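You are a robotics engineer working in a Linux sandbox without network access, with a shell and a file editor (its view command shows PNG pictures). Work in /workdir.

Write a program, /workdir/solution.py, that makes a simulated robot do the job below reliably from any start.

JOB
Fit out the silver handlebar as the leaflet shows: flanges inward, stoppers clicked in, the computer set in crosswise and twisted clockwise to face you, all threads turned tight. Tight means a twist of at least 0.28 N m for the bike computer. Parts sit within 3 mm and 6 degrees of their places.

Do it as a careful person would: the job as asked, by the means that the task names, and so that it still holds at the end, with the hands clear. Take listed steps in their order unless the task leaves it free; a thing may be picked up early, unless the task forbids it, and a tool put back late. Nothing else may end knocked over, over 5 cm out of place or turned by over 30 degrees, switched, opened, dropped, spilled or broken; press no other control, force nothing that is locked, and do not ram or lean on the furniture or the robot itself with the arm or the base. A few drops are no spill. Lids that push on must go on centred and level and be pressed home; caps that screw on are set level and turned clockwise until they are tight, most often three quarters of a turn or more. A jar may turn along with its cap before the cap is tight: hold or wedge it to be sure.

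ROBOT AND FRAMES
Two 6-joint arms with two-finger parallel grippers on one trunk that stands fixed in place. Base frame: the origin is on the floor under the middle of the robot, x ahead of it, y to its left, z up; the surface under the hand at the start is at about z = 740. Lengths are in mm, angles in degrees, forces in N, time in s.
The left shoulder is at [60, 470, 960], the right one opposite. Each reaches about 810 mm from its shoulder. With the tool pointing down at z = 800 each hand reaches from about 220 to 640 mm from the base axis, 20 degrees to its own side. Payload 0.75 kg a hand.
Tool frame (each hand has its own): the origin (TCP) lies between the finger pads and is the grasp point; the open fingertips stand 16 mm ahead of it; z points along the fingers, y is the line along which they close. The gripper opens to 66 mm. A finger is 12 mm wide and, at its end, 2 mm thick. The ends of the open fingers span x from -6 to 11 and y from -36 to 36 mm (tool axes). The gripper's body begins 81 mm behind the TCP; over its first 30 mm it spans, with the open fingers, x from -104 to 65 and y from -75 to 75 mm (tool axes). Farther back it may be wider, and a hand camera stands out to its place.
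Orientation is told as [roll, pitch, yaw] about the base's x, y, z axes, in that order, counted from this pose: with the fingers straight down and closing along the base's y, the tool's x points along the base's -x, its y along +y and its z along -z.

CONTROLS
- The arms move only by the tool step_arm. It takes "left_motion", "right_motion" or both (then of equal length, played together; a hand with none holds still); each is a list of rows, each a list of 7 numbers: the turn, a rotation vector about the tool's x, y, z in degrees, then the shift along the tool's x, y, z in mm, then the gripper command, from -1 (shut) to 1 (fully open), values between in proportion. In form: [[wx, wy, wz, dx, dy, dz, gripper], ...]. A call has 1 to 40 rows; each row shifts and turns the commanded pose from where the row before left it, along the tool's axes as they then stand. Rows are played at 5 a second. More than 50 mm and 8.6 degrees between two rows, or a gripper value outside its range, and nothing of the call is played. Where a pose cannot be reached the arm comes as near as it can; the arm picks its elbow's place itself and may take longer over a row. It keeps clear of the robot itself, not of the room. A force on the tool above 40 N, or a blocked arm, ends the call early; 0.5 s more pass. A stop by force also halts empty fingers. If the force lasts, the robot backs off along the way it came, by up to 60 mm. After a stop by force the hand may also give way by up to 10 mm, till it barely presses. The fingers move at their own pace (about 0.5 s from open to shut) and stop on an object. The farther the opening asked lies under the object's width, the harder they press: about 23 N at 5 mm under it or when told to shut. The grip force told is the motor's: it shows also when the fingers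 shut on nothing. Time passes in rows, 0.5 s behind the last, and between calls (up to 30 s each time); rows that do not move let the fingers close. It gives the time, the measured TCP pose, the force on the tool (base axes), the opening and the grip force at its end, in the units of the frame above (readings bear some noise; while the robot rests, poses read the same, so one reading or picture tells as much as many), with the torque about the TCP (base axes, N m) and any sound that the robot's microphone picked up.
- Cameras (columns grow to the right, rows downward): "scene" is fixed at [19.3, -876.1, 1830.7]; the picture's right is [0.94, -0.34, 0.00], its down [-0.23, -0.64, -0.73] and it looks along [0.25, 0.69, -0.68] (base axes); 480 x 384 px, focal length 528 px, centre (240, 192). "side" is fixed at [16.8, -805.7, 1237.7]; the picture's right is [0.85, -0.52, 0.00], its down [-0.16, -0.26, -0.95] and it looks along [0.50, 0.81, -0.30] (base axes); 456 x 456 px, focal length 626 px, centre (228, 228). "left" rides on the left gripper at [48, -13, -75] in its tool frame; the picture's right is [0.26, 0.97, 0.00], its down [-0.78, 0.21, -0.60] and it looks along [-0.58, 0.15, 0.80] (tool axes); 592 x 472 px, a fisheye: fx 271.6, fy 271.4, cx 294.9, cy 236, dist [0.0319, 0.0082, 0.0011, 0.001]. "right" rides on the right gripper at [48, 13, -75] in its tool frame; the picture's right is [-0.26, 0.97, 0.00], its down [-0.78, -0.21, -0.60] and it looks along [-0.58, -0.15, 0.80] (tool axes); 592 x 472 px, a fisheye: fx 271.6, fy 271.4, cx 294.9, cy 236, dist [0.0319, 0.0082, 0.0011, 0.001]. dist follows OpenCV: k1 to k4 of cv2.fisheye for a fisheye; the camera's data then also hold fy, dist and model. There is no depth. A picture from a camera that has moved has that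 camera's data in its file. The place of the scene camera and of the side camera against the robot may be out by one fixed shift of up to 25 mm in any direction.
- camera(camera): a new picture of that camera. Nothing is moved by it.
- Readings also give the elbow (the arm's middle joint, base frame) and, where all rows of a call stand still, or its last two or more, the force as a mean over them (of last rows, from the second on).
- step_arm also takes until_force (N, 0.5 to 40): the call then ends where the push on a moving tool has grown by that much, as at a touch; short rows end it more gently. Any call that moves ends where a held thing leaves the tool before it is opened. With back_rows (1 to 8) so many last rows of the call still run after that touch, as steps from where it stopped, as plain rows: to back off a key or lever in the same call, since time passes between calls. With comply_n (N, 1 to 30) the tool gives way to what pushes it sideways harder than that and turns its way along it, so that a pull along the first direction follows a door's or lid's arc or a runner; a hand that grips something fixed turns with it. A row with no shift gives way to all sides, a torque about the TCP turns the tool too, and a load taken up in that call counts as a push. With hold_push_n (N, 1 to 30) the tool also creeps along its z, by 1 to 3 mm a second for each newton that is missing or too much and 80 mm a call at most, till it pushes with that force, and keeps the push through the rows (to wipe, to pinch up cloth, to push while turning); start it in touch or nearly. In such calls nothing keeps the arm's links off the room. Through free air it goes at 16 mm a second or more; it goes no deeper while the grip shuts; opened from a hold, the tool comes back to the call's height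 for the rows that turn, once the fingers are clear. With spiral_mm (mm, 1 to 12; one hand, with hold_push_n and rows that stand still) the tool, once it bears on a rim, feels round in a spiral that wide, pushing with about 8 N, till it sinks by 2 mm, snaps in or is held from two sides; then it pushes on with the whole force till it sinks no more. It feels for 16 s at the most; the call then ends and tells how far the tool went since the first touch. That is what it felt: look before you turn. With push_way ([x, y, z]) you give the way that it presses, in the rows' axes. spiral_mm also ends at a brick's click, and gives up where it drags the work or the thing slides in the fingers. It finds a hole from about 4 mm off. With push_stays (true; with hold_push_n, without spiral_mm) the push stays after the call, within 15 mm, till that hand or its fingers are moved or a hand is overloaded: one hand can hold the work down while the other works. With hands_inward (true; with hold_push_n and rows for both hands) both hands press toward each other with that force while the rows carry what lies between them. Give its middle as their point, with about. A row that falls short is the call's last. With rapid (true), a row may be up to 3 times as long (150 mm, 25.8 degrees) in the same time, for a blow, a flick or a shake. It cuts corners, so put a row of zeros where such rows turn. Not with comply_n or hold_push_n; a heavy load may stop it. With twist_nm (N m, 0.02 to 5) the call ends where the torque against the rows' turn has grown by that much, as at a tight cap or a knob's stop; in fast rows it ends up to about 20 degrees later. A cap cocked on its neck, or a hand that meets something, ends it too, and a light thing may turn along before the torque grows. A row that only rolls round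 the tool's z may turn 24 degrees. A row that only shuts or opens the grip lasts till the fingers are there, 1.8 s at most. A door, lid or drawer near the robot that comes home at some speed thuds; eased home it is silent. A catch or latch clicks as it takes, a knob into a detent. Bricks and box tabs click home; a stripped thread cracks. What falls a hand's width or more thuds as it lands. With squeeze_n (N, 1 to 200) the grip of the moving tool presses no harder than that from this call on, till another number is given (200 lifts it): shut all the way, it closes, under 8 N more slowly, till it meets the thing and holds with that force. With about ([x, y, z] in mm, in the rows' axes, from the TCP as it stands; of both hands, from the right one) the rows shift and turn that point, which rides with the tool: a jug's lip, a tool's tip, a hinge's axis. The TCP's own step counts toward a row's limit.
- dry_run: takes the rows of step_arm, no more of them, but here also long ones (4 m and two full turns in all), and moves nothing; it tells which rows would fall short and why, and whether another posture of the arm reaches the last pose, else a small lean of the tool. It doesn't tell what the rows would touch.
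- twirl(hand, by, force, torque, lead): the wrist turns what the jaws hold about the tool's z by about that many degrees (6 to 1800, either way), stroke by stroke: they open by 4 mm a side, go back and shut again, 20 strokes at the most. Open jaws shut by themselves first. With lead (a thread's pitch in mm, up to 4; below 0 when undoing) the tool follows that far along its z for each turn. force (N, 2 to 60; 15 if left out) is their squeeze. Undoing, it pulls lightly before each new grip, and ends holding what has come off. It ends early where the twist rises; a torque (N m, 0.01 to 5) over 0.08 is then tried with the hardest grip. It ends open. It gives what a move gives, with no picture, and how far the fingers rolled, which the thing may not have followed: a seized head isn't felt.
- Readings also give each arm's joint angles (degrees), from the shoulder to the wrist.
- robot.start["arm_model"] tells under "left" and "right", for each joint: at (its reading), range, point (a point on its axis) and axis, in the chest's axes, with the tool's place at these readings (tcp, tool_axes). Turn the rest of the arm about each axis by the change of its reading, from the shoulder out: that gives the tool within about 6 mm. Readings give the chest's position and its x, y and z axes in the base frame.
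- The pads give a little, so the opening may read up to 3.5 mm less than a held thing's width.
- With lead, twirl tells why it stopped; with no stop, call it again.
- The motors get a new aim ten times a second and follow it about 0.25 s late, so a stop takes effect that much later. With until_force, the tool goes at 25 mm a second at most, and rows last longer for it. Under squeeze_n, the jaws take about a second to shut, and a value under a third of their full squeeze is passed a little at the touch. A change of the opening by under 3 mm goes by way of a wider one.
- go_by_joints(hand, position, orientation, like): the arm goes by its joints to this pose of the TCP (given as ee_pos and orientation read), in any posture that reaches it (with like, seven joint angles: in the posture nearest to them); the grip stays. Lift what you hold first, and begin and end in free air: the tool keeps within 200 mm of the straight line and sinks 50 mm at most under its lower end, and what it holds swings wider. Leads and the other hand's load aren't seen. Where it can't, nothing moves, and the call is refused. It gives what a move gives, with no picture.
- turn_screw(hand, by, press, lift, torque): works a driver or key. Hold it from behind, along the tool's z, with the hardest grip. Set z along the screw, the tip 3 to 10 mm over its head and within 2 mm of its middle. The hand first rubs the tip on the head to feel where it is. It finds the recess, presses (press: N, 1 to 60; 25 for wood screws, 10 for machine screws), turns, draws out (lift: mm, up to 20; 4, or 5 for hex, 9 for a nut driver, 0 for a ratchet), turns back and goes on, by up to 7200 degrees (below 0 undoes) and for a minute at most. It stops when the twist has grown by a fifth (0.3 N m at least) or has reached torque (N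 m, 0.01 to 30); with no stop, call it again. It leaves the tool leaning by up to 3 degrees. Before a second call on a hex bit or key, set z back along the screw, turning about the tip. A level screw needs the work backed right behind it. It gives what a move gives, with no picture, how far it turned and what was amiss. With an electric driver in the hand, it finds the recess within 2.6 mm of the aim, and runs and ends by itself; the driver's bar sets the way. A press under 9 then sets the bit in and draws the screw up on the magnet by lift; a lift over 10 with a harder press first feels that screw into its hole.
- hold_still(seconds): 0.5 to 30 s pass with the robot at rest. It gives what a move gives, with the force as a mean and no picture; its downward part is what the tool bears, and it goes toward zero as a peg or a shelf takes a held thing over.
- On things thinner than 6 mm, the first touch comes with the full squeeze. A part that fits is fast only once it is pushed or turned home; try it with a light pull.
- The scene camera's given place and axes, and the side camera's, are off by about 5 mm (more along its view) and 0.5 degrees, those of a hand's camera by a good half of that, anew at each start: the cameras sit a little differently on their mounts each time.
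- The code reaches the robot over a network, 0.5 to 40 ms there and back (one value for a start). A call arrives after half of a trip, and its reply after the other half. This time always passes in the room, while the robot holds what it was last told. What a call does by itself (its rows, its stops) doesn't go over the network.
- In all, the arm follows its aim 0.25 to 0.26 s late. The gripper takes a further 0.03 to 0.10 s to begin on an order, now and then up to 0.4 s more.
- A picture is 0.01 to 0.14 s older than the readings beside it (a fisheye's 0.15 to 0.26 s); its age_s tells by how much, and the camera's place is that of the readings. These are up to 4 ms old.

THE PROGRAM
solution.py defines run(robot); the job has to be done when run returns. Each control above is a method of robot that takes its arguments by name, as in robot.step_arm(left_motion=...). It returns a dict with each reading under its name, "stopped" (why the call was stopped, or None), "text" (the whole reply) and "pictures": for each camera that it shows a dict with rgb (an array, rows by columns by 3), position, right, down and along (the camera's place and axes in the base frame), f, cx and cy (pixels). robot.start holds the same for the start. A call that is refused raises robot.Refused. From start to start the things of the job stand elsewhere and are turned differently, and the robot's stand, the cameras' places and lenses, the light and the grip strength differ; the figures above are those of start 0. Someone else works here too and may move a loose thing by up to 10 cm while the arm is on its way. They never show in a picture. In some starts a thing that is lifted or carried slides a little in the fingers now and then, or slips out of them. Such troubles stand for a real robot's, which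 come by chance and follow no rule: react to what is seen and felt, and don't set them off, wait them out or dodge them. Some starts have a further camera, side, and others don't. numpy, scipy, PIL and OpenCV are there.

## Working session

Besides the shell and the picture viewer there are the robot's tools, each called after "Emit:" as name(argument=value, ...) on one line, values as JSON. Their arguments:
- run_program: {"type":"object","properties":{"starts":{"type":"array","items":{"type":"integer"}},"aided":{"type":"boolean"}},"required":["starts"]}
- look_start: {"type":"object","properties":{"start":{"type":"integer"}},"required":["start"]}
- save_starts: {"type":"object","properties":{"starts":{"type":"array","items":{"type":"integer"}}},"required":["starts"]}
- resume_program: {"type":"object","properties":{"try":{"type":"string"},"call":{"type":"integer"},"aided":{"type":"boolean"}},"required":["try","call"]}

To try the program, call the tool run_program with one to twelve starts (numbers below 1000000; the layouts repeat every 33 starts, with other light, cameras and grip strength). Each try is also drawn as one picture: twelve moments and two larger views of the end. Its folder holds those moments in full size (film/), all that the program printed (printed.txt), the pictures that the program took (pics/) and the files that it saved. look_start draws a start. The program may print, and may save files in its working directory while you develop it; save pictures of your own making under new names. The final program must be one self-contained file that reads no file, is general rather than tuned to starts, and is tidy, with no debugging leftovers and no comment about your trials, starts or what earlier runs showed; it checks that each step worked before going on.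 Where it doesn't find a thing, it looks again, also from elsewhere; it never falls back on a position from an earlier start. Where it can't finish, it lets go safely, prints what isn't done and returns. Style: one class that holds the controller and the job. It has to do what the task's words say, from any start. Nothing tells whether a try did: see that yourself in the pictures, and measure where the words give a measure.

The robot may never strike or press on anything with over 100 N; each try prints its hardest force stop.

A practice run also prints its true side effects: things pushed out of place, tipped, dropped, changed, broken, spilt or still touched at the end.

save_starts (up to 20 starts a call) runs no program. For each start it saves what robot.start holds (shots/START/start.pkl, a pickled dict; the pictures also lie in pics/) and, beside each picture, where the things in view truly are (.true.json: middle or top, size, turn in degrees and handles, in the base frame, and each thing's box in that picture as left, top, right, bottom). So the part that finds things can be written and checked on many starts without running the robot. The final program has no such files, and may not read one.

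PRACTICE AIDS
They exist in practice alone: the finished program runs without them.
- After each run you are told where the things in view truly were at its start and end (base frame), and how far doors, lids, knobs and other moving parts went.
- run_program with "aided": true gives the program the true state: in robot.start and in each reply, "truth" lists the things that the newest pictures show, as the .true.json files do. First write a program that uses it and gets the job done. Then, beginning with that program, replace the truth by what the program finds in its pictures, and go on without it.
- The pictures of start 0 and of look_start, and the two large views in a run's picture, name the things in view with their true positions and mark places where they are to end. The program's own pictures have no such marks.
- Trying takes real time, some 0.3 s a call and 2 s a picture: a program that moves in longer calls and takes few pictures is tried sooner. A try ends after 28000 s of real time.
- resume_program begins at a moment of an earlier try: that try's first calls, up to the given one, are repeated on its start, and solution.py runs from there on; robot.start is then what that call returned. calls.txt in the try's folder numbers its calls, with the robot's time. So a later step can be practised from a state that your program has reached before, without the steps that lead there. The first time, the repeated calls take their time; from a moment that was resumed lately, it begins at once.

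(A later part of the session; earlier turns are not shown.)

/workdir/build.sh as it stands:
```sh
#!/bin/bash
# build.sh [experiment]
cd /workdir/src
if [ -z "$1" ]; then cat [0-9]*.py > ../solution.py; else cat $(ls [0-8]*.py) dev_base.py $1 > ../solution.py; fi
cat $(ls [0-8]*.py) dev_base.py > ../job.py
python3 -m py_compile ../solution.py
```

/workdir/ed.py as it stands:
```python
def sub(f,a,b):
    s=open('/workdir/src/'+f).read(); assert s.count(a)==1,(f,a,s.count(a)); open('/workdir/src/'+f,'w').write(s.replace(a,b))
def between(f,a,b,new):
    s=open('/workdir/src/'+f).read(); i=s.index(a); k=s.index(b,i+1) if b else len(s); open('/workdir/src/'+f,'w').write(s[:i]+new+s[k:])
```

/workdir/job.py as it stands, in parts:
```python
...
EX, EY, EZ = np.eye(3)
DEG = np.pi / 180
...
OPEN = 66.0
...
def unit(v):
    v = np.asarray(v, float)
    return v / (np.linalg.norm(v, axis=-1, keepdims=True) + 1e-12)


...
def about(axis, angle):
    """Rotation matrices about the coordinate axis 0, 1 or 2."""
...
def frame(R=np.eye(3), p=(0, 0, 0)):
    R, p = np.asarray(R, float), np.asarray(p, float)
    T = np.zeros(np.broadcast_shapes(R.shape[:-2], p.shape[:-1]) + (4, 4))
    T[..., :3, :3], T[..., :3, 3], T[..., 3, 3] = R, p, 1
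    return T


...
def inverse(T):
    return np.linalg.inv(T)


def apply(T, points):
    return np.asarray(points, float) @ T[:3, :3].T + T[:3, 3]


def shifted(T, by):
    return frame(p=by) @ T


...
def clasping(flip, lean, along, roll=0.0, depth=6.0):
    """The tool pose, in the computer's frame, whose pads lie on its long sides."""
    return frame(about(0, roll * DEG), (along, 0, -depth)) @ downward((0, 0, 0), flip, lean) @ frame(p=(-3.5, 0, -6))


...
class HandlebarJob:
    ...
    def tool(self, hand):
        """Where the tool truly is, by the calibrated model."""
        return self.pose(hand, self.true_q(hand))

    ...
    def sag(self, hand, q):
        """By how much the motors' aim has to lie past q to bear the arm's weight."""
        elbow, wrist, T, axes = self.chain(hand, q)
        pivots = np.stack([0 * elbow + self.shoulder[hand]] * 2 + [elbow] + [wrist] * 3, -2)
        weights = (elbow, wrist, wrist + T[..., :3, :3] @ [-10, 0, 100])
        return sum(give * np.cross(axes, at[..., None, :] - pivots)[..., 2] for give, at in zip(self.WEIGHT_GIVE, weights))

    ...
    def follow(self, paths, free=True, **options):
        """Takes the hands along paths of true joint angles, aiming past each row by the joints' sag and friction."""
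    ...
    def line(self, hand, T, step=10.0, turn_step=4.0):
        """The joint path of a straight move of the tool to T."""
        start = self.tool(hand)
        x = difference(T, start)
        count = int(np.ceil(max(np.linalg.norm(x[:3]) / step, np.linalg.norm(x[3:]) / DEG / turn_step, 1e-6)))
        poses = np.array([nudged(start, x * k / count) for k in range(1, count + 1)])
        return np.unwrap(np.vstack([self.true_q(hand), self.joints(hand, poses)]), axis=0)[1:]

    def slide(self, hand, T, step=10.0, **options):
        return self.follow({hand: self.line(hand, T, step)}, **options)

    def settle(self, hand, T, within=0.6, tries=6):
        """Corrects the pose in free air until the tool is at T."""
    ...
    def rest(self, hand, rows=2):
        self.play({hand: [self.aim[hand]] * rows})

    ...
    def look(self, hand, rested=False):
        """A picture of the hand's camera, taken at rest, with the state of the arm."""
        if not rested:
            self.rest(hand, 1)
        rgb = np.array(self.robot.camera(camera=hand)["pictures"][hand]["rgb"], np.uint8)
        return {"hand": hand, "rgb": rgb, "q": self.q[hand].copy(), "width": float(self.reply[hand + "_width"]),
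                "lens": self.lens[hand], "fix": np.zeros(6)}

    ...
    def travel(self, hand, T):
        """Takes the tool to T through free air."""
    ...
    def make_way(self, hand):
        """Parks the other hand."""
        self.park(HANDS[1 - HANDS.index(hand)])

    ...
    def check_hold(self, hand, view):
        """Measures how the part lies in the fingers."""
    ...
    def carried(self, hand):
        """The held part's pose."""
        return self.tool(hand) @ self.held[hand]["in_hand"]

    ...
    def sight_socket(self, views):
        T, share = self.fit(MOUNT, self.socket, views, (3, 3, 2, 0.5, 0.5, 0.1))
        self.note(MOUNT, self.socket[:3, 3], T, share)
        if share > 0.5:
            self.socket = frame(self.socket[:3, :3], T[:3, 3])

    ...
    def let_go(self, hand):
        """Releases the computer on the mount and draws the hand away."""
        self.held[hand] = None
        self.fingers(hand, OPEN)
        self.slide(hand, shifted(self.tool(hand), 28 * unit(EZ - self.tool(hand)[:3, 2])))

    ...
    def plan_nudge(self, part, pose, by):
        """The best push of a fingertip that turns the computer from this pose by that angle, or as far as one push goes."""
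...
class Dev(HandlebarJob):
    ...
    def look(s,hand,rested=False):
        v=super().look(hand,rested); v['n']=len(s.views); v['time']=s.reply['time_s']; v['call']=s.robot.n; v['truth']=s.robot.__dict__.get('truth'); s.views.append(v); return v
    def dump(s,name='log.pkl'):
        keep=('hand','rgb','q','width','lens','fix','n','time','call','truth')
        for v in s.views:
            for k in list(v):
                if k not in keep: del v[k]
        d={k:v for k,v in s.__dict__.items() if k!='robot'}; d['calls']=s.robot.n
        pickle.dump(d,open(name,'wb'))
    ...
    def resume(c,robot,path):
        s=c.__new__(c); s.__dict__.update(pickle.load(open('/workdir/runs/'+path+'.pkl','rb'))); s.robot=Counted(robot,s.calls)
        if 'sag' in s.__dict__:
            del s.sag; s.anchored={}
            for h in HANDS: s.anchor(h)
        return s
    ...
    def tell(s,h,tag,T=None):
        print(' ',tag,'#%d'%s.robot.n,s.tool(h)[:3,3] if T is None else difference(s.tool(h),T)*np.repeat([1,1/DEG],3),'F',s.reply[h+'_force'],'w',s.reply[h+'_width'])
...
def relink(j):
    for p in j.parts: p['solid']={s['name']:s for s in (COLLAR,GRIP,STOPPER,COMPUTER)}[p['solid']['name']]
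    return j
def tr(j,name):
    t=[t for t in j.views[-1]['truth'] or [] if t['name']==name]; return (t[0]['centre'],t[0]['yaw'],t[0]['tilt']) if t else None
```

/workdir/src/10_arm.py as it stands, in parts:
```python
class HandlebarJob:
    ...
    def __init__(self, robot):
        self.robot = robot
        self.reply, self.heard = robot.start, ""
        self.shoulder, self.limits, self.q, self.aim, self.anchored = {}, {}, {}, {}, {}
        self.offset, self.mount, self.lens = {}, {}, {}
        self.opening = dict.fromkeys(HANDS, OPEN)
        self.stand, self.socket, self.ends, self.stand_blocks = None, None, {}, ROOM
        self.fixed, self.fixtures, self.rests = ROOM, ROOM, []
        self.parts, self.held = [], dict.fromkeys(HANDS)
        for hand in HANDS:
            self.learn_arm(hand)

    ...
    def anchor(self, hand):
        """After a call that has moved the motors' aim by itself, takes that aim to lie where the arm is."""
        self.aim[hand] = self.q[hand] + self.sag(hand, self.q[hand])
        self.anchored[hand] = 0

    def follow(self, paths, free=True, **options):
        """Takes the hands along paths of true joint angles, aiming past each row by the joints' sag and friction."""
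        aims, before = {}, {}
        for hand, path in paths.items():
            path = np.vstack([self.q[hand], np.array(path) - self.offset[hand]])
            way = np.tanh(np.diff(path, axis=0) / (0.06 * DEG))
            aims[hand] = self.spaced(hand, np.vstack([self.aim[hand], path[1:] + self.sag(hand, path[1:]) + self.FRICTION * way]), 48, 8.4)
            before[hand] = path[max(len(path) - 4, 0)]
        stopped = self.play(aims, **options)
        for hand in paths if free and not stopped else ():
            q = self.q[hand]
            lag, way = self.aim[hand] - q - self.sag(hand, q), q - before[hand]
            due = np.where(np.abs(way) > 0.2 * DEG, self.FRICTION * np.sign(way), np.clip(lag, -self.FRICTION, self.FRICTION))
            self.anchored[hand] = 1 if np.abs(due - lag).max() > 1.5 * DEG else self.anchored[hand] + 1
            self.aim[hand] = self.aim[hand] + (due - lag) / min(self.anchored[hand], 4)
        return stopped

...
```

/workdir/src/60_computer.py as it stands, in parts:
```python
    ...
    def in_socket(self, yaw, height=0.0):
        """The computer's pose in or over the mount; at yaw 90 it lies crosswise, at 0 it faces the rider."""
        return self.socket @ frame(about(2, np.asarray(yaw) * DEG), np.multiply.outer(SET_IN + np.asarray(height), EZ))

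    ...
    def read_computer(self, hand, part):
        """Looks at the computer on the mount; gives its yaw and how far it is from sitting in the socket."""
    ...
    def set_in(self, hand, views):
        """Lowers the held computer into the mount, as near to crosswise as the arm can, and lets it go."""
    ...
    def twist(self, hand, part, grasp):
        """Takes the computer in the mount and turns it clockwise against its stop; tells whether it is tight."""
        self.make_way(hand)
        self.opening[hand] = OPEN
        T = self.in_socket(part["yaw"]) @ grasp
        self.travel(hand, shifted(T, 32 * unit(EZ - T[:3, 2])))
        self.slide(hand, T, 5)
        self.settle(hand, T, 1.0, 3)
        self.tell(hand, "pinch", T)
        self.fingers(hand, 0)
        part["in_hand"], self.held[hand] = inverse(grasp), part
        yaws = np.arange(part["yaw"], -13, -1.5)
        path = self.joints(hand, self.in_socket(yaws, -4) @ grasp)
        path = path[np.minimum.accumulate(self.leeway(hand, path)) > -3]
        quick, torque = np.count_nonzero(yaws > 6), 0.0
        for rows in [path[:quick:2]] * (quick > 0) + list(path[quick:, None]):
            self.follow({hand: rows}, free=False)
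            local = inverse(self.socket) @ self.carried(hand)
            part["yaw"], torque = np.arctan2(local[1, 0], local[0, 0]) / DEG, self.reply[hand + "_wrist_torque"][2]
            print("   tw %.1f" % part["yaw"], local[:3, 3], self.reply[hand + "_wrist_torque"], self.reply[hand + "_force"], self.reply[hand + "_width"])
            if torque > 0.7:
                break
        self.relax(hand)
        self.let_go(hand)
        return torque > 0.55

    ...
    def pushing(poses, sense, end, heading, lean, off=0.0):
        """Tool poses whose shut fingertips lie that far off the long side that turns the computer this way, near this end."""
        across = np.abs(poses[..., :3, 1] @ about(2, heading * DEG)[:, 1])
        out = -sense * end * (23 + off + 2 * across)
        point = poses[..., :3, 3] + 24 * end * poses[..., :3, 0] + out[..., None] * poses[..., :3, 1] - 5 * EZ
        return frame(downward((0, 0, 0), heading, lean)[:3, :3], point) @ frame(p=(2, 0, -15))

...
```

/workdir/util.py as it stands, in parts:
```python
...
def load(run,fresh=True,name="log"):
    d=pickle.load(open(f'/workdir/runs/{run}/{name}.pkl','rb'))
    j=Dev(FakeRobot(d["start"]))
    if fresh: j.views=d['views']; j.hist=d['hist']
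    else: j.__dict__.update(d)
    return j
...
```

Emit:
resume_program(try="020_start28", call=75, aided=true)

```text
start 28: the program crashed; ended at 164 s after 40 calls; force stops 0; side effects: hb computer is still touched; picture: runs/022_start28/film.png
truly, at the start (base frame, mm): lock collar middle [284.0, 338.0, 772.0], turned -173.0 degrees; lock collar middle [310.0, 152.0, 772.0], turned 8.0 degrees; flanged grip middle [297.0, 245.0, 772.0], turned 4.0 degrees; lock collar middle [308.0, -142.0, 772.0], turned -173.0 degrees; lock collar middle [336.0, -328.0, 772.0], turned 8.0 degrees; flanged grip middle [322.0, -235.0, 772.0], turned 4.0 degrees; bar end stopper middle [418.0, 36.0, 761.0], turned -66.0 degrees; bar end stopper middle [423.0, -390.0, 753.0], turned 61.0 degrees; bike computer middle [313.0, -51.0, 750.0], turned -35.0 degrees; left grip rest middle [302.0, 208.0, 756.0], turned -82.0 degrees; right grip rest middle [327.0, -272.0, 756.0], turned -81.0 degrees; handlebar leaflet middle [654.0, 18.0, 873.0], turned -102.0 degrees
truly, at the end (base frame, mm): lock collar middle [284.0, 338.0, 772.0], turned -173.0 degrees; lock collar middle [310.0, 152.0, 772.0], turned 8.0 degrees; flanged grip middle [297.0, 245.0, 772.0], turned 4.0 degrees; lock collar middle [336.0, -328.0, 772.0], turned 8.0 degrees; flanged grip middle [322.0, -235.0, 772.0], turned 4.0 degrees; bar end stopper middle [418.0, 36.0, 761.0], turned -66.0 degrees; bar end stopper middle [423.0, -390.0, 753.0], turned 61.0 degrees; bike computer middle [568.0, -15.0, 888.0], turned 1.0 degrees; handlebar leaflet middle [654.0, 18.0, 873.0], turned -102.0 degrees; cassette lockring middle [298.0, 672.0, 765.0], turned -90.0 degrees; sprocket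 spacer middle [380.0, 692.0, 767.0], turned -90.0 degrees; sprocket spacer middle [450.0, 656.0, 767.0], turned -90.0 degrees; right grip rest middle [327.0, -272.0, 756.0], turned -81.0 degrees; eleven tooth sprocket middle [298.0, 757.0, 766.0], turned -90.0 degrees; left grip rest middle [302.0, 208.0, 756.0], turned -82.0 degrees; sprocket spacer middle [380.0, 764.0, 767.0], turned -90.0 degrees
  over #84 [-0.4   0.85  0.98  0.11  0.04  0.16] F [-5.5, -3.7, -0.1] w 45.2
  in #85 [ 0.89  0.35 -0.23  0.19 -0.2   0.11] F [-1.8, -2.9, 8.5] w 45.2
  read 59.8 [-0.77 -0.03  0.16] [0.08 0.58] 1.0 ([568.0, -15.0, 888.0], -30.0, 0)
1 [-23.01  19.57  -3.25] [0.8, 0.4, -0.4] ([568.0, -15.0, 888.0], -17.0, 0) 
2 [-25.83   8.85  -2.62] [-0.1, 1.1, -0.6] ([568.0, -15.0, 888.0], 13.0, 0) 
  read 103.5 [-0.42 -0.91  0.12] [0.15 0.42] 1.0 ([568.0, -15.0, 888.0], 13.0, 0)
  pinch #114 [ 0.93  0.38 -0.03  0.17 -0.13 -0.17] F [8.0, 3.8, -0.1] w 65.8
Traceback (most recent call last):
  File "solution.py", line 1595, in run
    try: body(j)
         ~~~~^^^
  File "solution.py", line 1610, in body
    print(j.twist(h,part,clasping(0,45,-15,0,6))); j.read_computer(h,part)
          ~~~~~~~^^^^^^^^^^^^^^^^^^^^^^^^^^^^^^^
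  File "solution.py", line 1439, in twist
    for rows in [path[:quick:2]] * (quick > 0) + list(path[quick:, None]):
                ~~~~~~~~~~~~~~~~~^~~~~~~~~~~~~
TypeError: can't multiply sequence by non-int of type 'numpy.bool'

During handling of the above exception, another exception occurred:

Traceback (most recent call last):
  File "solution.py", line 1596, in run
    finally: j.dump()
             ~~~~~~^^
  File "solution.py", line 1573, in dump
    pickle.dump(d,open(name,'wb'))
    ~~~~~~~~~~~^^^^^^^^^^^^^^^^^^^
AttributeError: Can't get local object 'body.<locals>.<lambda>'
```

```bash
cd /workdir; python3 - <<'E'
from ed import *
sub('60_computer.py','''        quick, torque = np.count_nonzero(yaws > 6), 0.0
        for rows in [path[:quick:2]] * (quick > 0) + list(path[quick:, None]):''','''        quick, torque = max(np.count_nonzero(yaws > 6), 1), 0.0
        for rows in [path[:quick:2], *path[quick:, None]]:''')
E
cat > src/e10.py <<'E'
def run(robot):
    j=relink(Dev.resume(robot,'020_start28/held'))
    try: body(j)
    finally: j.dump()
def body(j):
    h='right'; part=j.held[h]; j.rest(h); G=inverse(part['in_hand'])
    j.setting=lambda *a:(0,60.)
    j.set_in(h,[]); del j.setting; j.read_computer(h,part)
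    pose=j.in_socket(part['yaw']); how=(1,-1,5,36)
    def p(tag): print(tag,apply(inverse(pose)@j.tool(h),(-2,0,15)),j.reply[h+'_force'],(j.aim[h]-j.q[h]-j.sag(h,j.q[h]))/DEG)
    j.opening[h]=0; T=shifted(j.pushing(pose,*how,6),-3*EZ); print(apply(inverse(pose)@T,(-2,0,15)))
    j.travel(h,shifted(T,25*unit(EZ-T[:3,2]))); j.slide(h,T,5); p('slid'); j.settle(h,T); p('settled')
    for a in range(-8,31,4):
        P=pose@frame(about(2,a*DEG)); T=shifted(j.pushing(P,*how,0),-3*EZ); j.slide(h,T,2); j.look(h); print(a,tr(j,'bike computer'),(j.tool(h)-T)[:3,3],j.reply[h+'_force'])
    j.slide(h,shifted(j.tool(h),[-15,0,0])); j.slide(h,shifted(j.tool(h),[-15,0,25])); j.opening[h]=OPEN; j.read_computer(h,part)
    print(j.twist(h,part,clasping(0,50,-15,0,6))); j.read_computer(h,part)
E
./build.sh e10.py
```

```text
(no output)
```

Emit:
resume_program(try="020_start28", call=75, aided=true)

```text
start 28: the program ran to its end; ended at 202 s after 81 calls; force stops 0; side effects: none; picture: runs/023_start28/film.png
truly, at the start (base frame, mm): lock collar middle [284.0, 338.0, 772.0], turned -173.0 degrees; lock collar middle [310.0, 152.0, 772.0], turned 8.0 degrees; flanged grip middle [297.0, 245.0, 772.0], turned 4.0 degrees; lock collar middle [308.0, -142.0, 772.0], turned -173.0 degrees; lock collar middle [336.0, -328.0, 772.0], turned 8.0 degrees; flanged grip middle [322.0, -235.0, 772.0], turned 4.0 degrees; bar end stopper middle [418.0, 36.0, 761.0], turned -66.0 degrees; bar end stopper middle [423.0, -390.0, 753.0], turned 61.0 degrees; bike computer middle [313.0, -51.0, 750.0], turned -35.0 degrees; left grip rest middle [302.0, 208.0, 756.0], turned -82.0 degrees; right grip rest middle [327.0, -272.0, 756.0], turned -81.0 degrees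; handlebar leaflet middle [654.0, 18.0, 873.0], turned -102.0 degrees
truly, at the end (base frame, mm): lock collar middle [284.0, 338.0, 772.0], turned -173.0 degrees; lock collar middle [310.0, 152.0, 772.0], turned 8.0 degrees; flanged grip middle [297.0, 245.0, 772.0], turned 4.0 degrees; lock collar middle [336.0, -328.0, 772.0], turned 8.0 degrees; flanged grip middle [322.0, -235.0, 772.0], turned 4.0 degrees; bar end stopper middle [418.0, 36.0, 761.0], turned -66.0 degrees; bar end stopper middle [423.0, -390.0, 753.0], turned 61.0 degrees; bike computer middle [568.0, -15.0, 887.0], turned -102.0 degrees; handlebar leaflet middle [654.0, 18.0, 873.0], turned -102.0 degrees; cassette lockring middle [298.0, 672.0, 765.0], turned -90.0 degrees; sprocket spacer middle [380.0, 692.0, 767.0], turned -90.0 degrees; sprocket spacer middle [450.0, 656.0, 767.0], turned -90.0 degrees; right grip rest middle [327.0, -272.0, 756.0], turned -81.0 degrees; eleven tooth sprocket middle [298.0, 757.0, 766.0], turned -90.0 degrees; sprocket spacer middle [380.0, 764.0, 767.0], turned -90.0 degrees; left grip rest middle [302.0, 208.0, 756.0], turned -82.0 degrees
  over #84 [ 0.29 -0.01 -0.38 -0.13 -0.1   0.04] F [-0.2, 0.5, -0.2] w 45.2
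  in #85 [ 0.46  0.   -0.07 -0.05 -0.34  0.29] F [-1.7, -2.6, 7.3] w 45.2
  read 60.5 [-0.67  0.01  0.15] [0.06 0.58] 1.0 ([568.0, -15.0, 888.0], -30.0, 0)
[-24.    30.14  -8.  ]
slid [-24.56  31.46  -5.02] [-5.5, -6.7, 0.2] [-0.29  0.8  -0.38 -0.12 -0.33  0.6 ]
settled [-24.01  30.66  -7.78] [-1.3, -2.3, 0.2] [-0.25  0.61  0.16  0.11  0.07 -0.01]
-8 ([568.0, -15.0, 888.0], -30.0, 0) [-0.23  0.04  1.31] [-5.2, -6.7, -0.8]
-4 ([568.0, -15.0, 888.0], -30.0, 0) [0.51 0.06 0.81] [5.2, 5.3, -1.1]
0 ([568.0, -15.0, 888.0], -30.0, 0) [-0.59 -0.05 -4.88] [5.4, 7.3, -0.1]
4 ([568.0, -15.0, 888.0], -30.0, 0) [-1.9   1.27 -3.98] [2.8, 4.2, -1.4]
8 ([568.0, -15.0, 888.0], -30.0, 0) [-2.97  3.02 -2.88] [4.9, 6.9, -1.3]
12 ([568.0, -15.0, 888.0], -30.0, 0) [-4.7   3.89 -2.28] [2.3, 5.5, -1.3]
16 ([568.0, -15.0, 888.0], -27.0, 0) [-5.3   3.99 -2.68] [0.7, 4.4, -0.6]
20 ([568.0, -15.0, 888.0], -27.0, 0) [-7.    5.55 -4.77] [2.3, 8.3, 0.1]
24 ([568.0, -15.0, 888.0], -27.0, 0) [-8.58  6.93 -4.47] [-1.6, 4.2, -1.5]
28 ([568.0, -15.0, 888.0], -27.0, 0) [-9.88  8.97 -3.56] [-4.6, 2.1, -1.4]
  read 63.0 [-0.39  0.02  0.1 ] [-0.01  0.57] 1.0 ([568.0, -15.0, 888.0], -27.0, 0)
  pinch #135 [ 0.6   0.27 -4.7  -0.14  0.22 -0.33] F [5.1, 3.6, -1.2] w 65.8
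   tw 9.2 [ 1.21 -0.1  11.12] [0.45, -0.14, 0.14] [-0.5, -2.3, 0.0] 45.2
   tw 6.1 [ 1.3   0.01 10.74] [0.22, -0.25, 0.11] [-1.3, -4.0, 0.0] 45.2
   tw 4.7 [ 1.2  -0.11 10.75] [0.21, 0.25, 0.13] [-0.4, -3.8, 0.2] 45.2
   tw 3.0 [ 1.46  0.01 10.75] [0.24, -0.24, 0.1] [-2.7, -6.1, 0.5] 45.2
   tw 1.6 [ 1.42 -0.1  10.73] [0.27, 0.22, 0.11] [-1.2, -4.4, -1.5] 45.2
   tw 0.0 [ 1.36 -0.15 10.64] [0.09, -0.26, 0.08] [-3.3, -6.2, 0.0] 45.2
   tw -1.4 [ 1.4  -0.29 10.61] [0.33, 0.17, 0.14] [-2.3, -5.9, 1.0] 45.2
   tw -2.6 [ 1.26 -0.31 10.8 ] [0.12, 0.19, 0.18] [-1.7, -4.6, -0.3] 45.2
   tw -4.1 [ 1.28 -0.27 10.8 ] [0.13, 0.18, 0.17] [-2.3, -6.6, 0.1] 45.2
   tw -5.8 [ 1.36 -0.12 10.81] [0.4, -0.29, 0.15] [-3.4, -6.3, -0.3] 45.2
   tw -7.4 [ 1.34 -0.15 10.72] [0.39, -0.29, 0.14] [-3.9, -7.9, 0.6] 45.2
   tw -8.8 [ 1.54 -0.23 10.83] [0.38, 0.11, 0.22] [-3.4, -8.1, 0.6] 45.2
   tw -10.4 [ 1.59 -0.26 10.83] [0.31, -0.12, 0.33] [-4.8, -9.5, -0.6] 45.2
   tw -11.9 [ 1.46 -0.12 10.64] [0.31, -0.04, 0.32] [-4.3, -7.7, -0.4] 45.2
False
  read -12.2 [-1.2  0.  -0.4] [-0.23  0.37] 1.0 ([568.0, -15.0, 887.0], -102.0, 0)
```

```bash
cd /workdir; cat > t14.py <<'E'
from util import *
j=load('023_start28',False); h='right'; H=j.hist[-72:-14]
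for (r0,a0,q0),(r,a,q) in zip(H[:-1],H[1:]):
    print('dq',((q[h]-q0[h])/DEG)[:5],'daim',((a[h]-a0[h])/DEG)[:5],'lag',((a[h]-q[h]-j.sag(h,q[h]))/DEG)[:5],'q2 %.0f'%(q[h][2]/DEG),r[h+'_force'])
E
python3 t14.py
```

```text
dq [ 1.91  3.47 -3.07  0.47 -1.09] daim [ 1.91  3.29 -2.65  1.1  -1.37] lag [ 0.3   0.38 -0.19  0.26 -0.48] q2 84 [-2.1, -2.9, 1.5]
dq [ 0.    0.06 -0.05  0.26 -0.12] daim [-0.02  0.04 -0.05 -0.04  0.1 ] lag [ 0.27  0.36 -0.18 -0.04 -0.26] q2 84 [-1.3, -1.9, 0.7]
dq [ 0.06 -0.4   0.   -1.15  0.32] daim [-0.27 -1.89  0.74 -0.83  0.65] lag [-0.06 -1.13  0.56  0.28  0.07] q2 84 [2.6, 2.1, -3.5]
dq [-4.4  -7.77  5.18 -3.76  3.67] daim [-4.67 -7.39  4.9  -4.15  3.89] lag [-0.33 -0.83  0.3  -0.15  0.29] q2 89 [3.3, 3.9, -3.0]
dq [0.01 0.04 0.05 0.19 0.01] daim [ 0.03  0.07  0.02  0.01 -0.05] lag [-0.31 -0.8   0.26 -0.33  0.22] q2 89 [1.8, 4.5, -3.0]
dq [ -7.98  12.72 -51.43 -39.25  -2.03] daim [ -7.89  14.31 -53.19 -39.67  -2.1 ] lag [-0.22  1.17 -1.32 -0.56  0.6 ] q2 37 [-6.5, -5.7, -0.8]
dq [-0.01  0.01 -0.02 -0.08 -0.02] daim [ 0.   -0.16  0.24  0.12 -0.17] lag [-0.2   1.01 -1.06 -0.36  0.46] q2 37 [-6.9, -4.5, -1.4]
dq [ 0.35  1.87 -0.41 -2.09 -1.01] daim [ 0.76  1.61  0.27 -1.7  -1.41] lag [ 0.21  0.77 -0.39  0.06  0.06] q2 37 [-4.6, -3.3, -0.3]
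dq [ 0.03  0.14  0.14 -0.    0.26] daim [-0.03 -0.    0.15  0.18  0.14] lag [ 0.15  0.63 -0.38  0.23 -0.07] q2 37 [-6.6, -5.8, -0.1]
dq [-0.01  0.1  -0.34  0.44  0.07] daim [-0.07 -0.07 -0.17  0.   -0.14] lag [ 0.1   0.47 -0.2  -0.21 -0.27] q2 37 [-5.3, -4.1, -0.8]
dq [-0.   -0.02  0.57 -0.4  -0.84] daim [ 0.03 -0.65  0.74 -0.18 -0.  ] lag [ 0.13 -0.16 -0.04  0.01  0.57] q2 37 [5.1, 3.6, -0.7]
dq [ 0.05  0.09 -0.54 -0.08  0.68] daim [ 0.01  0.17 -0.74  0.17  0.14] lag [ 0.09 -0.09 -0.24  0.26  0.03] q2 37 [-0.2, 0.5, -0.2]
dq [-0.04  0.33  0.95  0.73 -1.33] daim [-0.11  1.26  2.04  0.79 -2.05] lag [ 0.02  0.84  0.85  0.32 -0.69] q2 38 [-1.7, -2.6, 7.3]
dq [-0.02  0.02 -0.03  0.19  0.09] daim [-0.02 -0.84 -0.85 -0.32  0.69] lag [ 0.02 -0.02  0.03 -0.19 -0.09] q2 38 [-2.9, -2.6, 1.9]
dq [-0.01  0.01 -0.03  0.11 -0.17] daim [0. 0. 0. 0. 0.] lag [ 0.04 -0.03  0.07 -0.3   0.08] q2 38 [0.8, 1.1, 0.4]
dq [-0.07 -3.56  2.29 -0.65  1.36] daim [-0.59 -4.55  2.97 -0.01  1.42] lag [-0.48 -1.05  0.74  0.34  0.14] q2 40 [7.1, 5.5, -1.1]
dq [  3.54   0.07 -11.08 -19.8   24.25] daim [  4.34   2.09 -12.55 -20.6   24.52] lag [ 0.31  0.95 -0.72 -0.24  0.35] q2 29 [-5.5, -5.9, -1.2]
dq [ 0.01 -0.05  0.08 -0.11 -0.04] daim [-0.03 -0.1   0.09  0.04 -0.07] lag [ 0.28  0.9  -0.72 -0.09  0.31] q2 29 [-5.6, -4.2, -1.1]
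dq [ 10.78  -2.58  13.09 -30.42  -7.42] daim [ 10.71  -4.15  14.02 -30.62  -7.53] lag [ 0.21 -0.71  0.21  0.16  0.13] q2 42 [5.7, 7.1, 0.2]
dq [-0.45  2.03 -0.26 -0.23 -1.81] daim [-0.98  3.61 -0.85 -0.5  -2.35] lag [-0.32  0.88 -0.38 -0.13 -0.42] q2 42 [-5.5, -6.7, 0.2]
dq [-0.04  0.24 -0.22  0.03 -0.08] daim [-0.   -0.    0.14 -0.    0.  ] lag [-0.28  0.64 -0.02 -0.16 -0.34] q2 42 [-3.7, -5.8, 1.7]
dq [ 0.01 -0.03  0.45 -0.36 -0.46] daim [ 0.02 -0.05  0.57 -0.01  0.  ] lag [-0.27  0.63  0.09  0.18  0.12] q2 42 [-1.3, -2.3, 0.2]
dq [-0.28  0.93 -1.98  0.54  0.62] daim [-0.23  1.16 -2.88  0.58  0.89] lag [-0.22  0.87 -0.8   0.22  0.39] q2 40 [-5.3, -7.2, -0.7]
dq [-0.01  0.02 -0.03  0.01  0.01] daim [ 0.   -0.08  0.11 -0.03 -0.08] lag [-0.2   0.77 -0.66  0.18  0.3 ] q2 40 [-5.2, -6.7, -0.8]
dq [-0.2  -0.03  0.07  0.12  0.17] daim [-0.19 -1.41  1.51 -0.08 -0.5 ] lag [-0.19 -0.61  0.78 -0.02 -0.37] q2 40 [2.8, 5.1, 0.4]
dq [-0.03 -0.01  0.02  0.01 -0.02] daim [-0.    0.01 -0.1   0.    0.07] lag [-0.17 -0.58  0.66 -0.03 -0.27] q2 40 [5.2, 5.3, -1.1]
dq [-0.21 -0.28  1.54  0.05 -1.15] daim [-0.19 -0.5   0.89 -0.15 -0.51] lag [-0.15 -0.8   0.   -0.24  0.37] q2 42 [5.3, 7.6, -0.5]
dq [-0.01 -0.03  0.03  0.   -0.01] daim [-0.01  0.06  0.09  0.04 -0.11] lag [-0.16 -0.71  0.06 -0.2   0.27] q2 42 [5.4, 7.3, -0.1]
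dq [-0.03 -0.39  0.58 -0.03 -0.21] daim [-0.17 -0.42  0.57 -0.06 -0.18] lag [-0.3  -0.75  0.04 -0.23  0.3 ] q2 42 [3.0, 4.5, -2.0]
dq [ 0.01  0.05 -0.12 -0.02  0.11] daim [ 0.03  0.05  0.08  0.04 -0.09] lag [-0.28 -0.75  0.24 -0.18  0.1 ] q2 42 [2.8, 4.2, -1.4]
dq [-0.06 -0.26  0.3   0.1  -0.19] daim [-0.28 -0.35  0.52 -0.02 -0.33] lag [-0.51 -0.84  0.46 -0.31 -0.03] q2 42 [5.2, 7.9, 0.2]
dq [-0.01 -0.03  0.03  0.   -0.01] daim [ 0.08  0.07 -0.02  0.05  0.  ] lag [-0.43 -0.74  0.41 -0.25 -0.03] q2 43 [4.9, 6.9, -1.3]
dq [-0.01 -0.43  0.75 -0.22 -0.34] daim [-0.32 -0.33  0.54 -0.06 -0.33] lag [-0.74 -0.65  0.19 -0.1  -0.02] q2 43 [3.8, 5.6, -0.4]
dq [-0.01 -0.03  0.03  0.   -0.01] daim [ 0.14  0.03  0.04  0.   -0.01] lag [-0.6  -0.6   0.21 -0.1  -0.03] q2 43 [2.3, 5.5, -1.3]
dq [-0.22  0.03 -0.12  0.41  0.35] daim [-0.38 -0.11  0.19  0.09 -0.26] lag [-0.75 -0.73  0.51 -0.41 -0.63] q2 43 [1.1, 4.3, -1.7]
dq [-0.02 -0.07  0.12  0.05 -0.14] daim [ 0.14  0.05 -0.22  0.13  0.17] lag [-0.59 -0.62  0.17 -0.34 -0.32] q2 43 [0.7, 4.4, -0.6]
dq [-0.02 -0.35  1.21 -0.4  -1.19] daim [-0.38 -0.28  0.67 -0.16 -0.44] lag [-0.95 -0.55 -0.37 -0.11  0.43] q2 45 [2.3, 7.5, -0.6]
dq [ 0.02  0.06 -0.13 -0.04  0.16] daim [ 0.29  0.    0.18  0.   -0.12] lag [-0.69 -0.61 -0.05 -0.06  0.14] q2 44 [2.3, 8.3, 0.1]
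dq [-0.1  -0.09  0.09  0.31 -0.03] daim [-0.54  0.11 -0.59  0.16  0.01] lag [-1.13 -0.41 -0.73 -0.21  0.18] q2 44 [-2.1, 3.3, -1.2]
dq [ 0.   -0.02 -0.03  0.02  0.04] daim [ 0.33  0.    0.28  0.07 -0.03] lag [-0.8  -0.39 -0.43 -0.15  0.12] q2 44 [-1.6, 4.2, -1.5]
dq [-0.07 -0.1   0.06  0.19 -0.2 ] daim [-0.58  0.02 -0.12 -0.04 -0.17] lag [-1.31 -0.27 -0.61 -0.39  0.14] q2 44 [-4.9, 2.1, -1.9]
dq [ 0.01  0.06 -0.16 -0.01  0.14] daim [ 1.51  0.    0.98  0.48 -0.07] lag [ 0.19 -0.33  0.53  0.1  -0.07] q2 44 [-4.6, 2.1, -1.4]
dq [-0.86 -2.45  3.71 -2.35 -1.48] daim [ 1.24 -2.55  4.27 -1.4  -1.16] lag [ 2.29 -0.46  1.08  1.07  0.24] q2 48 [5.3, 6.4, -0.4]
dq [ 1.22 -3.49  1.46  0.12  2.47] daim [-0.86 -3.69  1.09 -0.78  2.02] lag [ 0.21 -0.7   0.72  0.19 -0.2 ] q2 50 [4.2, 6.0, -1.0]
dq [ -9.28   7.29 -21.08  32.12  11.2 ] daim [ -9.72   8.84 -22.03  32.42  11.18] lag [-0.23  0.94 -0.22  0.06 -0.14] q2 28 [-6.7, -6.3, -2.3]
dq [-0.01  0.02 -0.04  0.11  0.01] daim [ 0.01 -0.13 -0.05  0.01  0.07] lag [-0.21  0.79 -0.23 -0.05 -0.09] q2 28 [-6.8, -5.1, -2.3]
dq [ -7.35 -10.11  32.52  44.6  -35.97] daim [ -7.12  -9.74  32.65  44.09 -35.82] lag [ 0.02  1.05 -0.14 -0.9   0.03] q2 61 [0.7, 1.0, 0.6]
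dq [ 0.76  6.36 -3.37  0.43 -1.52] daim [ 0.87  4.64 -3.52  1.68 -1.8 ] lag [ 0.14 -0.6  -0.31  0.38 -0.26] q2 58 [-5.1, -3.5, 0.6]
dq [-0.01  0.02 -0.15 -0.37  0.31] daim [-0.25 -1.1   0.49  0.02  0.01] lag [-0.1  -1.72  0.33  0.76 -0.56] q2 57 [-0.7, -0.6, -2.6]
dq [ 0.04 -0.29 -0.    0.43 -0.1 ] daim [ 0.02 -0.    0.22  0.   -0.01] lag [-0.12 -1.43  0.56  0.34 -0.47] q2 57 [2.6, 1.8, -2.0]
dq [-0.   -0.38  0.1   0.13 -0.75] daim [-0.12 -0.    0.03 -0.   -0.  ] lag [-0.23 -1.05  0.49  0.21  0.28] q2 57 [5.1, 3.6, -1.2]
dq [-0.06 -0.01  0.04  0.28 -0.  ] daim [ 0.01  0.13 -0.03 -0.03 -0.09] lag [-0.16 -0.92  0.42 -0.1   0.2 ] q2 58 [6.7, 5.1, 0.3]
dq [ 16.23   4.51  -8.36 -95.76  13.07] daim [ 16.75   5.89  -9.36 -96.33  13.6 ] lag [ 0.36  0.5  -0.56  0.12  0.65] q2 49 [-0.5, -2.3, 0.0]
dq [ 0.64  1.66 -3.27  0.38  3.83] daim [ 0.66  1.52 -2.95  0.05  3.6 ] lag [ 0.38  0.37 -0.23 -0.17  0.4 ] q2 46 [-1.3, -4.0, 0.0]
dq [ 0.33  0.71 -1.26 -0.35  1.58] daim [ 0.31  0.83 -1.62 -0.17  1.84] lag [ 0.37  0.5  -0.59  0.03  0.65] q2 45 [-0.4, -3.8, 0.2]
dq [ 0.3   1.08 -2.17  0.35  2.2 ] daim [ 0.3   0.88 -1.72  0.22  1.87] lag [ 0.36  0.31 -0.13 -0.07  0.31] q2 42 [-2.7, -6.1, 0.5]
dq [ 0.28  0.84 -1.58 -0.07  1.7 ] daim [ 0.29  0.94 -1.84 -0.08  1.9 ] lag [ 0.37  0.42 -0.39 -0.07  0.51] q2 41 [-1.2, -4.4, -1.5]
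```

```bash
cd /workdir; python3 - <<'E'
from ed import *
sub('10_arm.py','''            self.anchored[hand] = 1 if np.abs(due - lag).max() > 1.5 * DEG else self.anchored[hand] + 1
            self.aim[hand] = self.aim[hand] + (due - lag) / min(self.anchored[hand], 4)''','''            self.aim[hand] = self.aim[hand] + (due - lag) * np.clip(np.abs(due - lag) / (0.8 * DEG), 0.3, 1)''')
sub('10_arm.py','''        self.anchored[hand] = 0
''','')
sub('10_arm.py','self.aim, self.anchored = {}, {}, {}, {}, {}','self.aim = {}, {}, {}, {}')
E
cat > src/e10.py <<'E'
def run(robot):
    j=relink(Dev.resume(robot,'020_start28/held'))
    try: body(j)
    finally: j.dump()
def body(j):
    h='right'; part=j.held[h]; j.rest(h); yaw=50.
    j.travel(h,j.in_socket(yaw,28)@inverse(part['in_hand'])); v=j.look(h); j.check_hold(h,v); j.sight_socket([v])
    T=j.in_socket(yaw,4.5)@inverse(part['in_hand']); j.slide(h,T,4); j.settle(h,T,.7,4); j.tell(h,'over',T); j.look(h); print(tr(j,'bike computer'))
    part['yaw']=yaw; part['seat']='mount'; j.let_go(h); j.read_computer(h,part)
    def push(a,b,z=-2):
        pose=j.in_socket(a); how=j.plan_nudge(part,pose,b-a)['how']; sg=np.sign(b-a); print(how)
        j.opening[h]=0; T=shifted(j.pushing(pose,*how,6),z*EZ)
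        j.travel(h,shifted(T,25*unit(EZ-T[:3,2]))); j.slide(h,T,5); j.settle(h,T)
        for y in np.arange(a,b+sg,6*sg):
            T=shifted(j.pushing(j.in_socket(y),*how,0),z*EZ); j.slide(h,T,2,free=False); j.look(h); print(y,tr(j,'bike computer'),(j.tool(h)-T)[:3,3],j.heard)
        T=shifted(j.pushing(j.in_socket(y-20*sg),*how,6),z*EZ); j.slide(h,T,4); j.slide(h,shifted(T,25*unit(EZ-T[:3,2]))); j.opening[h]=OPEN; j.read_computer(h,part)
    push(part['yaw'],86)
    print(j.twist(h,part,clasping(0,50,-15,0,6))); j.read_computer(h,part)
E
./build.sh e10.py
```

```text
(no output)
```

Emit:
resume_program(try="020_start28", call=75, aided=true)

```text
start 28: the program crashed; ended at 133 s after 16 calls; force stops 0; side effects: none; picture: runs/024_start28/film.png
truly, at the start (base frame, mm): lock collar middle [284.0, 338.0, 772.0], turned -173.0 degrees; lock collar middle [310.0, 152.0, 772.0], turned 8.0 degrees; flanged grip middle [297.0, 245.0, 772.0], turned 4.0 degrees; lock collar middle [308.0, -142.0, 772.0], turned -173.0 degrees; lock collar middle [336.0, -328.0, 772.0], turned 8.0 degrees; flanged grip middle [322.0, -235.0, 772.0], turned 4.0 degrees; bar end stopper middle [418.0, 36.0, 761.0], turned -66.0 degrees; bar end stopper middle [423.0, -390.0, 753.0], turned 61.0 degrees; bike computer middle [313.0, -51.0, 750.0], turned -35.0 degrees; left grip rest middle [302.0, 208.0, 756.0], turned -82.0 degrees; right grip rest middle [327.0, -272.0, 756.0], turned -81.0 degrees; handlebar leaflet middle [654.0, 18.0, 873.0], turned -102.0 degrees
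truly, at the end (base frame, mm): lock collar middle [284.0, 338.0, 772.0], turned -173.0 degrees; lock collar middle [310.0, 152.0, 772.0], turned 8.0 degrees; flanged grip middle [297.0, 245.0, 772.0], turned 4.0 degrees; lock collar middle [336.0, -328.0, 772.0], turned 8.0 degrees; flanged grip middle [322.0, -235.0, 772.0], turned 4.0 degrees; bar end stopper middle [418.0, 36.0, 761.0], turned -66.0 degrees; bar end stopper middle [423.0, -390.0, 753.0], turned 61.0 degrees; bike computer middle [568.0, -15.0, 888.0], turned -41.0 degrees; handlebar leaflet middle [654.0, 18.0, 873.0], turned -102.0 degrees; cassette lockring middle [298.0, 672.0, 765.0], turned -90.0 degrees; sprocket spacer middle [380.0, 692.0, 767.0], turned -90.0 degrees; sprocket spacer middle [450.0, 656.0, 767.0], turned -90.0 degrees; right grip rest middle [327.0, -272.0, 756.0], turned -81.0 degrees; eleven tooth sprocket middle [298.0, 757.0, 766.0], turned -90.0 degrees; sprocket spacer middle [380.0, 764.0, 767.0], turned -90.0 degrees; left grip rest middle [302.0, 208.0, 756.0], turned -82.0 degrees
  over #84 [ 1.95  0.06  1.36  0.32 -0.21 -0.6 ] F [2.7, 2.1, -0.1] w 45.2
([570.0, -15.0, 894.0], -41.0, 1)
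  read 49.3 [-0.66  0.21  0.1 ] [-0.01  0.59] 1.0 ([568.0, -15.0, 888.0], -41.0, 0)
(np.float64(1.0), -1, np.float64(-28.616532314589037), 44)
Traceback (most recent call last):
  File "solution.py", line 1593, in run
    try: body(j)
         ~~~~^^^
  File "solution.py", line 1607, in body
    push(part['yaw'],86)
    ~~~~^^^^^^^^^^^^^^^^
  File "solution.py", line 1603, in push
    j.travel(h,shifted(T,25*unit(EZ-T[:3,2]))); j.slide(h,T,5); j.settle(h,T)
    ~~~~~~~~^^^^^^^^^^^^^^^^^^^^^^^^^^^^^^^^^^
  File "solution.py", line 875, in travel
    raise RuntimeError(f"the {hand} hand finds no free way")
RuntimeError: the right hand finds no free way
```

```bash
cd /workdir; python3 - <<'E'
from ed import *
sub('e10.py',"how=j.plan_nudge(part,pose,b-a)['how']; sg=np.sign(b-a); print(how)","pl=j.plan_nudge(part,pose,b-a); how=pl['how']; h=pl['hand']; j.make_way(h); sg=np.sign(b-a); print(pl)")
E
./build.sh e10.py
```

```text
(no output)
```

Emit:
resume_program(try="020_start28", call=75, aided=true)

```text
start 28: the program ran to its end; ended at 202 s after 73 calls; force stops 0; side effects: none; picture: runs/025_start28/film.png
truly, at the start (base frame, mm): lock collar middle [284.0, 338.0, 772.0], turned -173.0 degrees; lock collar middle [310.0, 152.0, 772.0], turned 8.0 degrees; flanged grip middle [297.0, 245.0, 772.0], turned 4.0 degrees; lock collar middle [308.0, -142.0, 772.0], turned -173.0 degrees; lock collar middle [336.0, -328.0, 772.0], turned 8.0 degrees; flanged grip middle [322.0, -235.0, 772.0], turned 4.0 degrees; bar end stopper middle [418.0, 36.0, 761.0], turned -66.0 degrees; bar end stopper middle [423.0, -390.0, 753.0], turned 61.0 degrees; bike computer middle [313.0, -51.0, 750.0], turned -35.0 degrees; left grip rest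 middle [302.0, 208.0, 756.0], turned -82.0 degrees; right grip rest middle [327.0, -272.0, 756.0], turned -81.0 degrees; handlebar leaflet middle [654.0, 18.0, 873.0], turned -102.0 degrees
truly, at the end (base frame, mm): lock collar middle [284.0, 338.0, 772.0], turned -173.0 degrees; lock collar middle [310.0, 152.0, 772.0], turned 8.0 degrees; flanged grip middle [297.0, 245.0, 772.0], turned 4.0 degrees; lock collar middle [336.0, -328.0, 772.0], turned 8.0 degrees; flanged grip middle [322.0, -235.0, 772.0], turned 4.0 degrees; bar end stopper middle [418.0, 36.0, 761.0], turned -66.0 degrees; bar end stopper middle [423.0, -390.0, 753.0], turned 61.0 degrees; bike computer middle [568.0, -15.0, 887.0], turned -93.0 degrees; handlebar leaflet middle [654.0, 18.0, 873.0], turned -102.0 degrees; cassette lockring middle [298.0, 672.0, 765.0], turned -90.0 degrees; right grip rest middle [327.0, -272.0, 756.0], turned -81.0 degrees; eleven tooth sprocket middle [298.0, 757.0, 766.0], turned -90.0 degrees; left grip rest middle [302.0, 208.0, 756.0], turned -82.0 degrees; spacer board middle [370.0, 800.0, 754.0], turned -90.0 degrees; twelve tooth sprocket middle [298.0, 842.0, 765.0], turned -90.0 degrees
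  over #84 [ 0.46  1.46  1.09  0.56 -0.11 -0.02] F [0.5, 0.2, -0.6] w 45.2
([568.0, -14.0, 893.0], -40.0, 1)
  read 50.0 [-0.91  0.01  0.06] [0.04 0.51] 1.0 ([568.0, -15.0, 888.0], -40.0, 0)
{'cost': np.float64(0.5509245319996492), 'hand': 'left', 'how': (np.float64(1.0), -1, np.float64(-28.616532314589037), 44), 'by': np.float64(36.02191761632755)}
49.97808238367245 ([568.0, -15.0, 888.0], -40.0, 0) [-0.94 -0.05 -0.11] 
55.97808238367245 ([568.0, -15.0, 888.0], -38.0, 0) [-0.65  0.39 -1.04] 
61.97808238367245 ([568.0, -15.0, 888.0], -37.0, 0) [-3.22  0.01 -2.02] 
67.97808238367244 ([568.0, -15.0, 888.0], -37.0, 0) [-4.4  -4.17 -0.02] 
73.97808238367244 ([568.0, -15.0, 888.0], -37.0, 0) [-3.92 -3.51  0.83] 
79.97808238367244 ([568.0, -15.0, 888.0], -37.0, 0) [-3.93 -2.86  0.14] 
85.97808238367244 ([568.0, -15.0, 888.0], -37.0, 0) [-2.99 -3.1   0.65] 
  read 43.2 [-0.22 -1.34 -1.01] [ 0.53 -0.41] 1.0 ([568.0, -15.0, 888.0], -47.0, 0)
  pinch #127 [ 0.48 -0.59  0.17  0.27  0.01 -0.01] F [-4.9, -3.6, 0.0] w 65.9
   tw 7.2 [ 0.2  -0.2  15.36] [0.2, 0.21, 0.06] [-2.5, -5.8, 2.4] 44.8
   tw 5.3 [ 0.38 -0.14 15.36] [0.25, -0.21, 0.02] [-5.7, -7.1, 1.2] 44.8
   tw 3.7 [ 0.36 -0.11 15.33] [0.25, 0.11, 0.05] [-5.6, -7.4, 2.9] 44.8
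   tw 2.5 [ 0.23 -0.26 15.28] [0.23, 0.23, 0.09] [-5.6, -5.1, 3.0] 44.8
   tw 1.1 [ 0.2  -0.28 15.29] [0.17, 0.21, 0.09] [-4.2, -6.4, 2.4] 44.8
   tw -0.4 [ 0.25 -0.12 15.37] [-0.05, 0.19, 0.08] [-3.1, -5.4, 2.3] 44.8
   tw -1.7 [ 0.39 -0.07 15.29] [0.37, -0.24, 0.09] [-4.5, -6.8, 0.4] 44.8
   tw -3.2 [ 0.22 -0.11 15.26] [-0.02, 0.26, 0.12] [-3.6, -5.8, 1.1] 44.8
   tw -4.6 [ 0.32 -0.01 15.27] [0.24, -0.27, 0.06] [-4.5, -7.4, -0.1] 44.8
   tw -6.4 [ 0.52 -0.11 15.17] [0.32, 0.06, 0.1] [-6.2, -8.1, 0.3] 44.8
   tw -8.0 [ 0.59 -0.03 15.18] [0.35, -0.28, 0.01] [-6.2, -8.5, -0.2] 44.8
   tw -9.1 [ 0.42 -0.25 15.19] [0.18, 0.19, 0.08] [-4.3, -6.2, 1.8] 44.8
   tw -11.0 [ 0.63  0.06 15.36] [0.26, -0.29, 0.05] [-4.9, -7.1, 0.6] 44.8
   tw -12.5 [ 0.6  -0.   15.38] [0.16, 0.11, 0.05] [-4.2, -6.9, 1.4] 44.8
False
  read -3.2 [-1.39 -0.03 -0.42] [-0.34  0.45] 1.0 ([568.0, -15.0, 887.0], -93.0, 0)
```

```bash
cd /workdir; cat > src/e11.py <<'E'
def run(robot):
    j=relink(Dev.resume(robot,'020_start28/held'))
    try: body(j)
    finally: j.dump()
def body(j):
    h='right'; part=j.held[h]; j.rest(h)
    j.travel(h,j.in_socket(40,28)@inverse(part['in_hand'])); v=j.look(h); j.check_hold(h,v); j.sight_socket([v])
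    at=lambda yaw,z: j.in_socket(yaw,z)@inverse(part['in_hand'])
    def rep(tag,look=True):
        r=j.reply
        if look: j.look(h)
        T=inverse(j.in_socket(0))@j.carried(h); e=Rotation.from_matrix(T[:3,:3]).as_euler('xyz',degrees=True)
        print(tag,T[:3,3].round(1),e.round(1),'F',r[h+'_force'],'Tq',r[h+'_wrist_torque'][2],tr(j,'bike computer') if look else '',j.heard); j.heard=''
    def do(T,step=5,ts=3): j.follow({h:j.line(h,T,step,ts)},free=False)
    j.slide(h,at(40,8)); j.settle(h,at(40,8)); do(at(40,-8),2.5); rep('in')
    for y in (43,46,49,52,56,62,70): do(at(y,-8)); rep('ccw%d'%y)
    for y in (60,40): do(at(y,-8)); rep('cw%d'%y)
    do(at(40,10)); rep('pull'); do(at(40,-4))
    for y in (55,65,70,73,76,80): do(at(y,-4)); rep('ccw%d'%y)
    for y in (40,10,0,-5,-9,-13,-16): do(at(y,-4)); rep('cw%d'%y,False)
E
./build.sh e11.py
```

```text
(no output)
```

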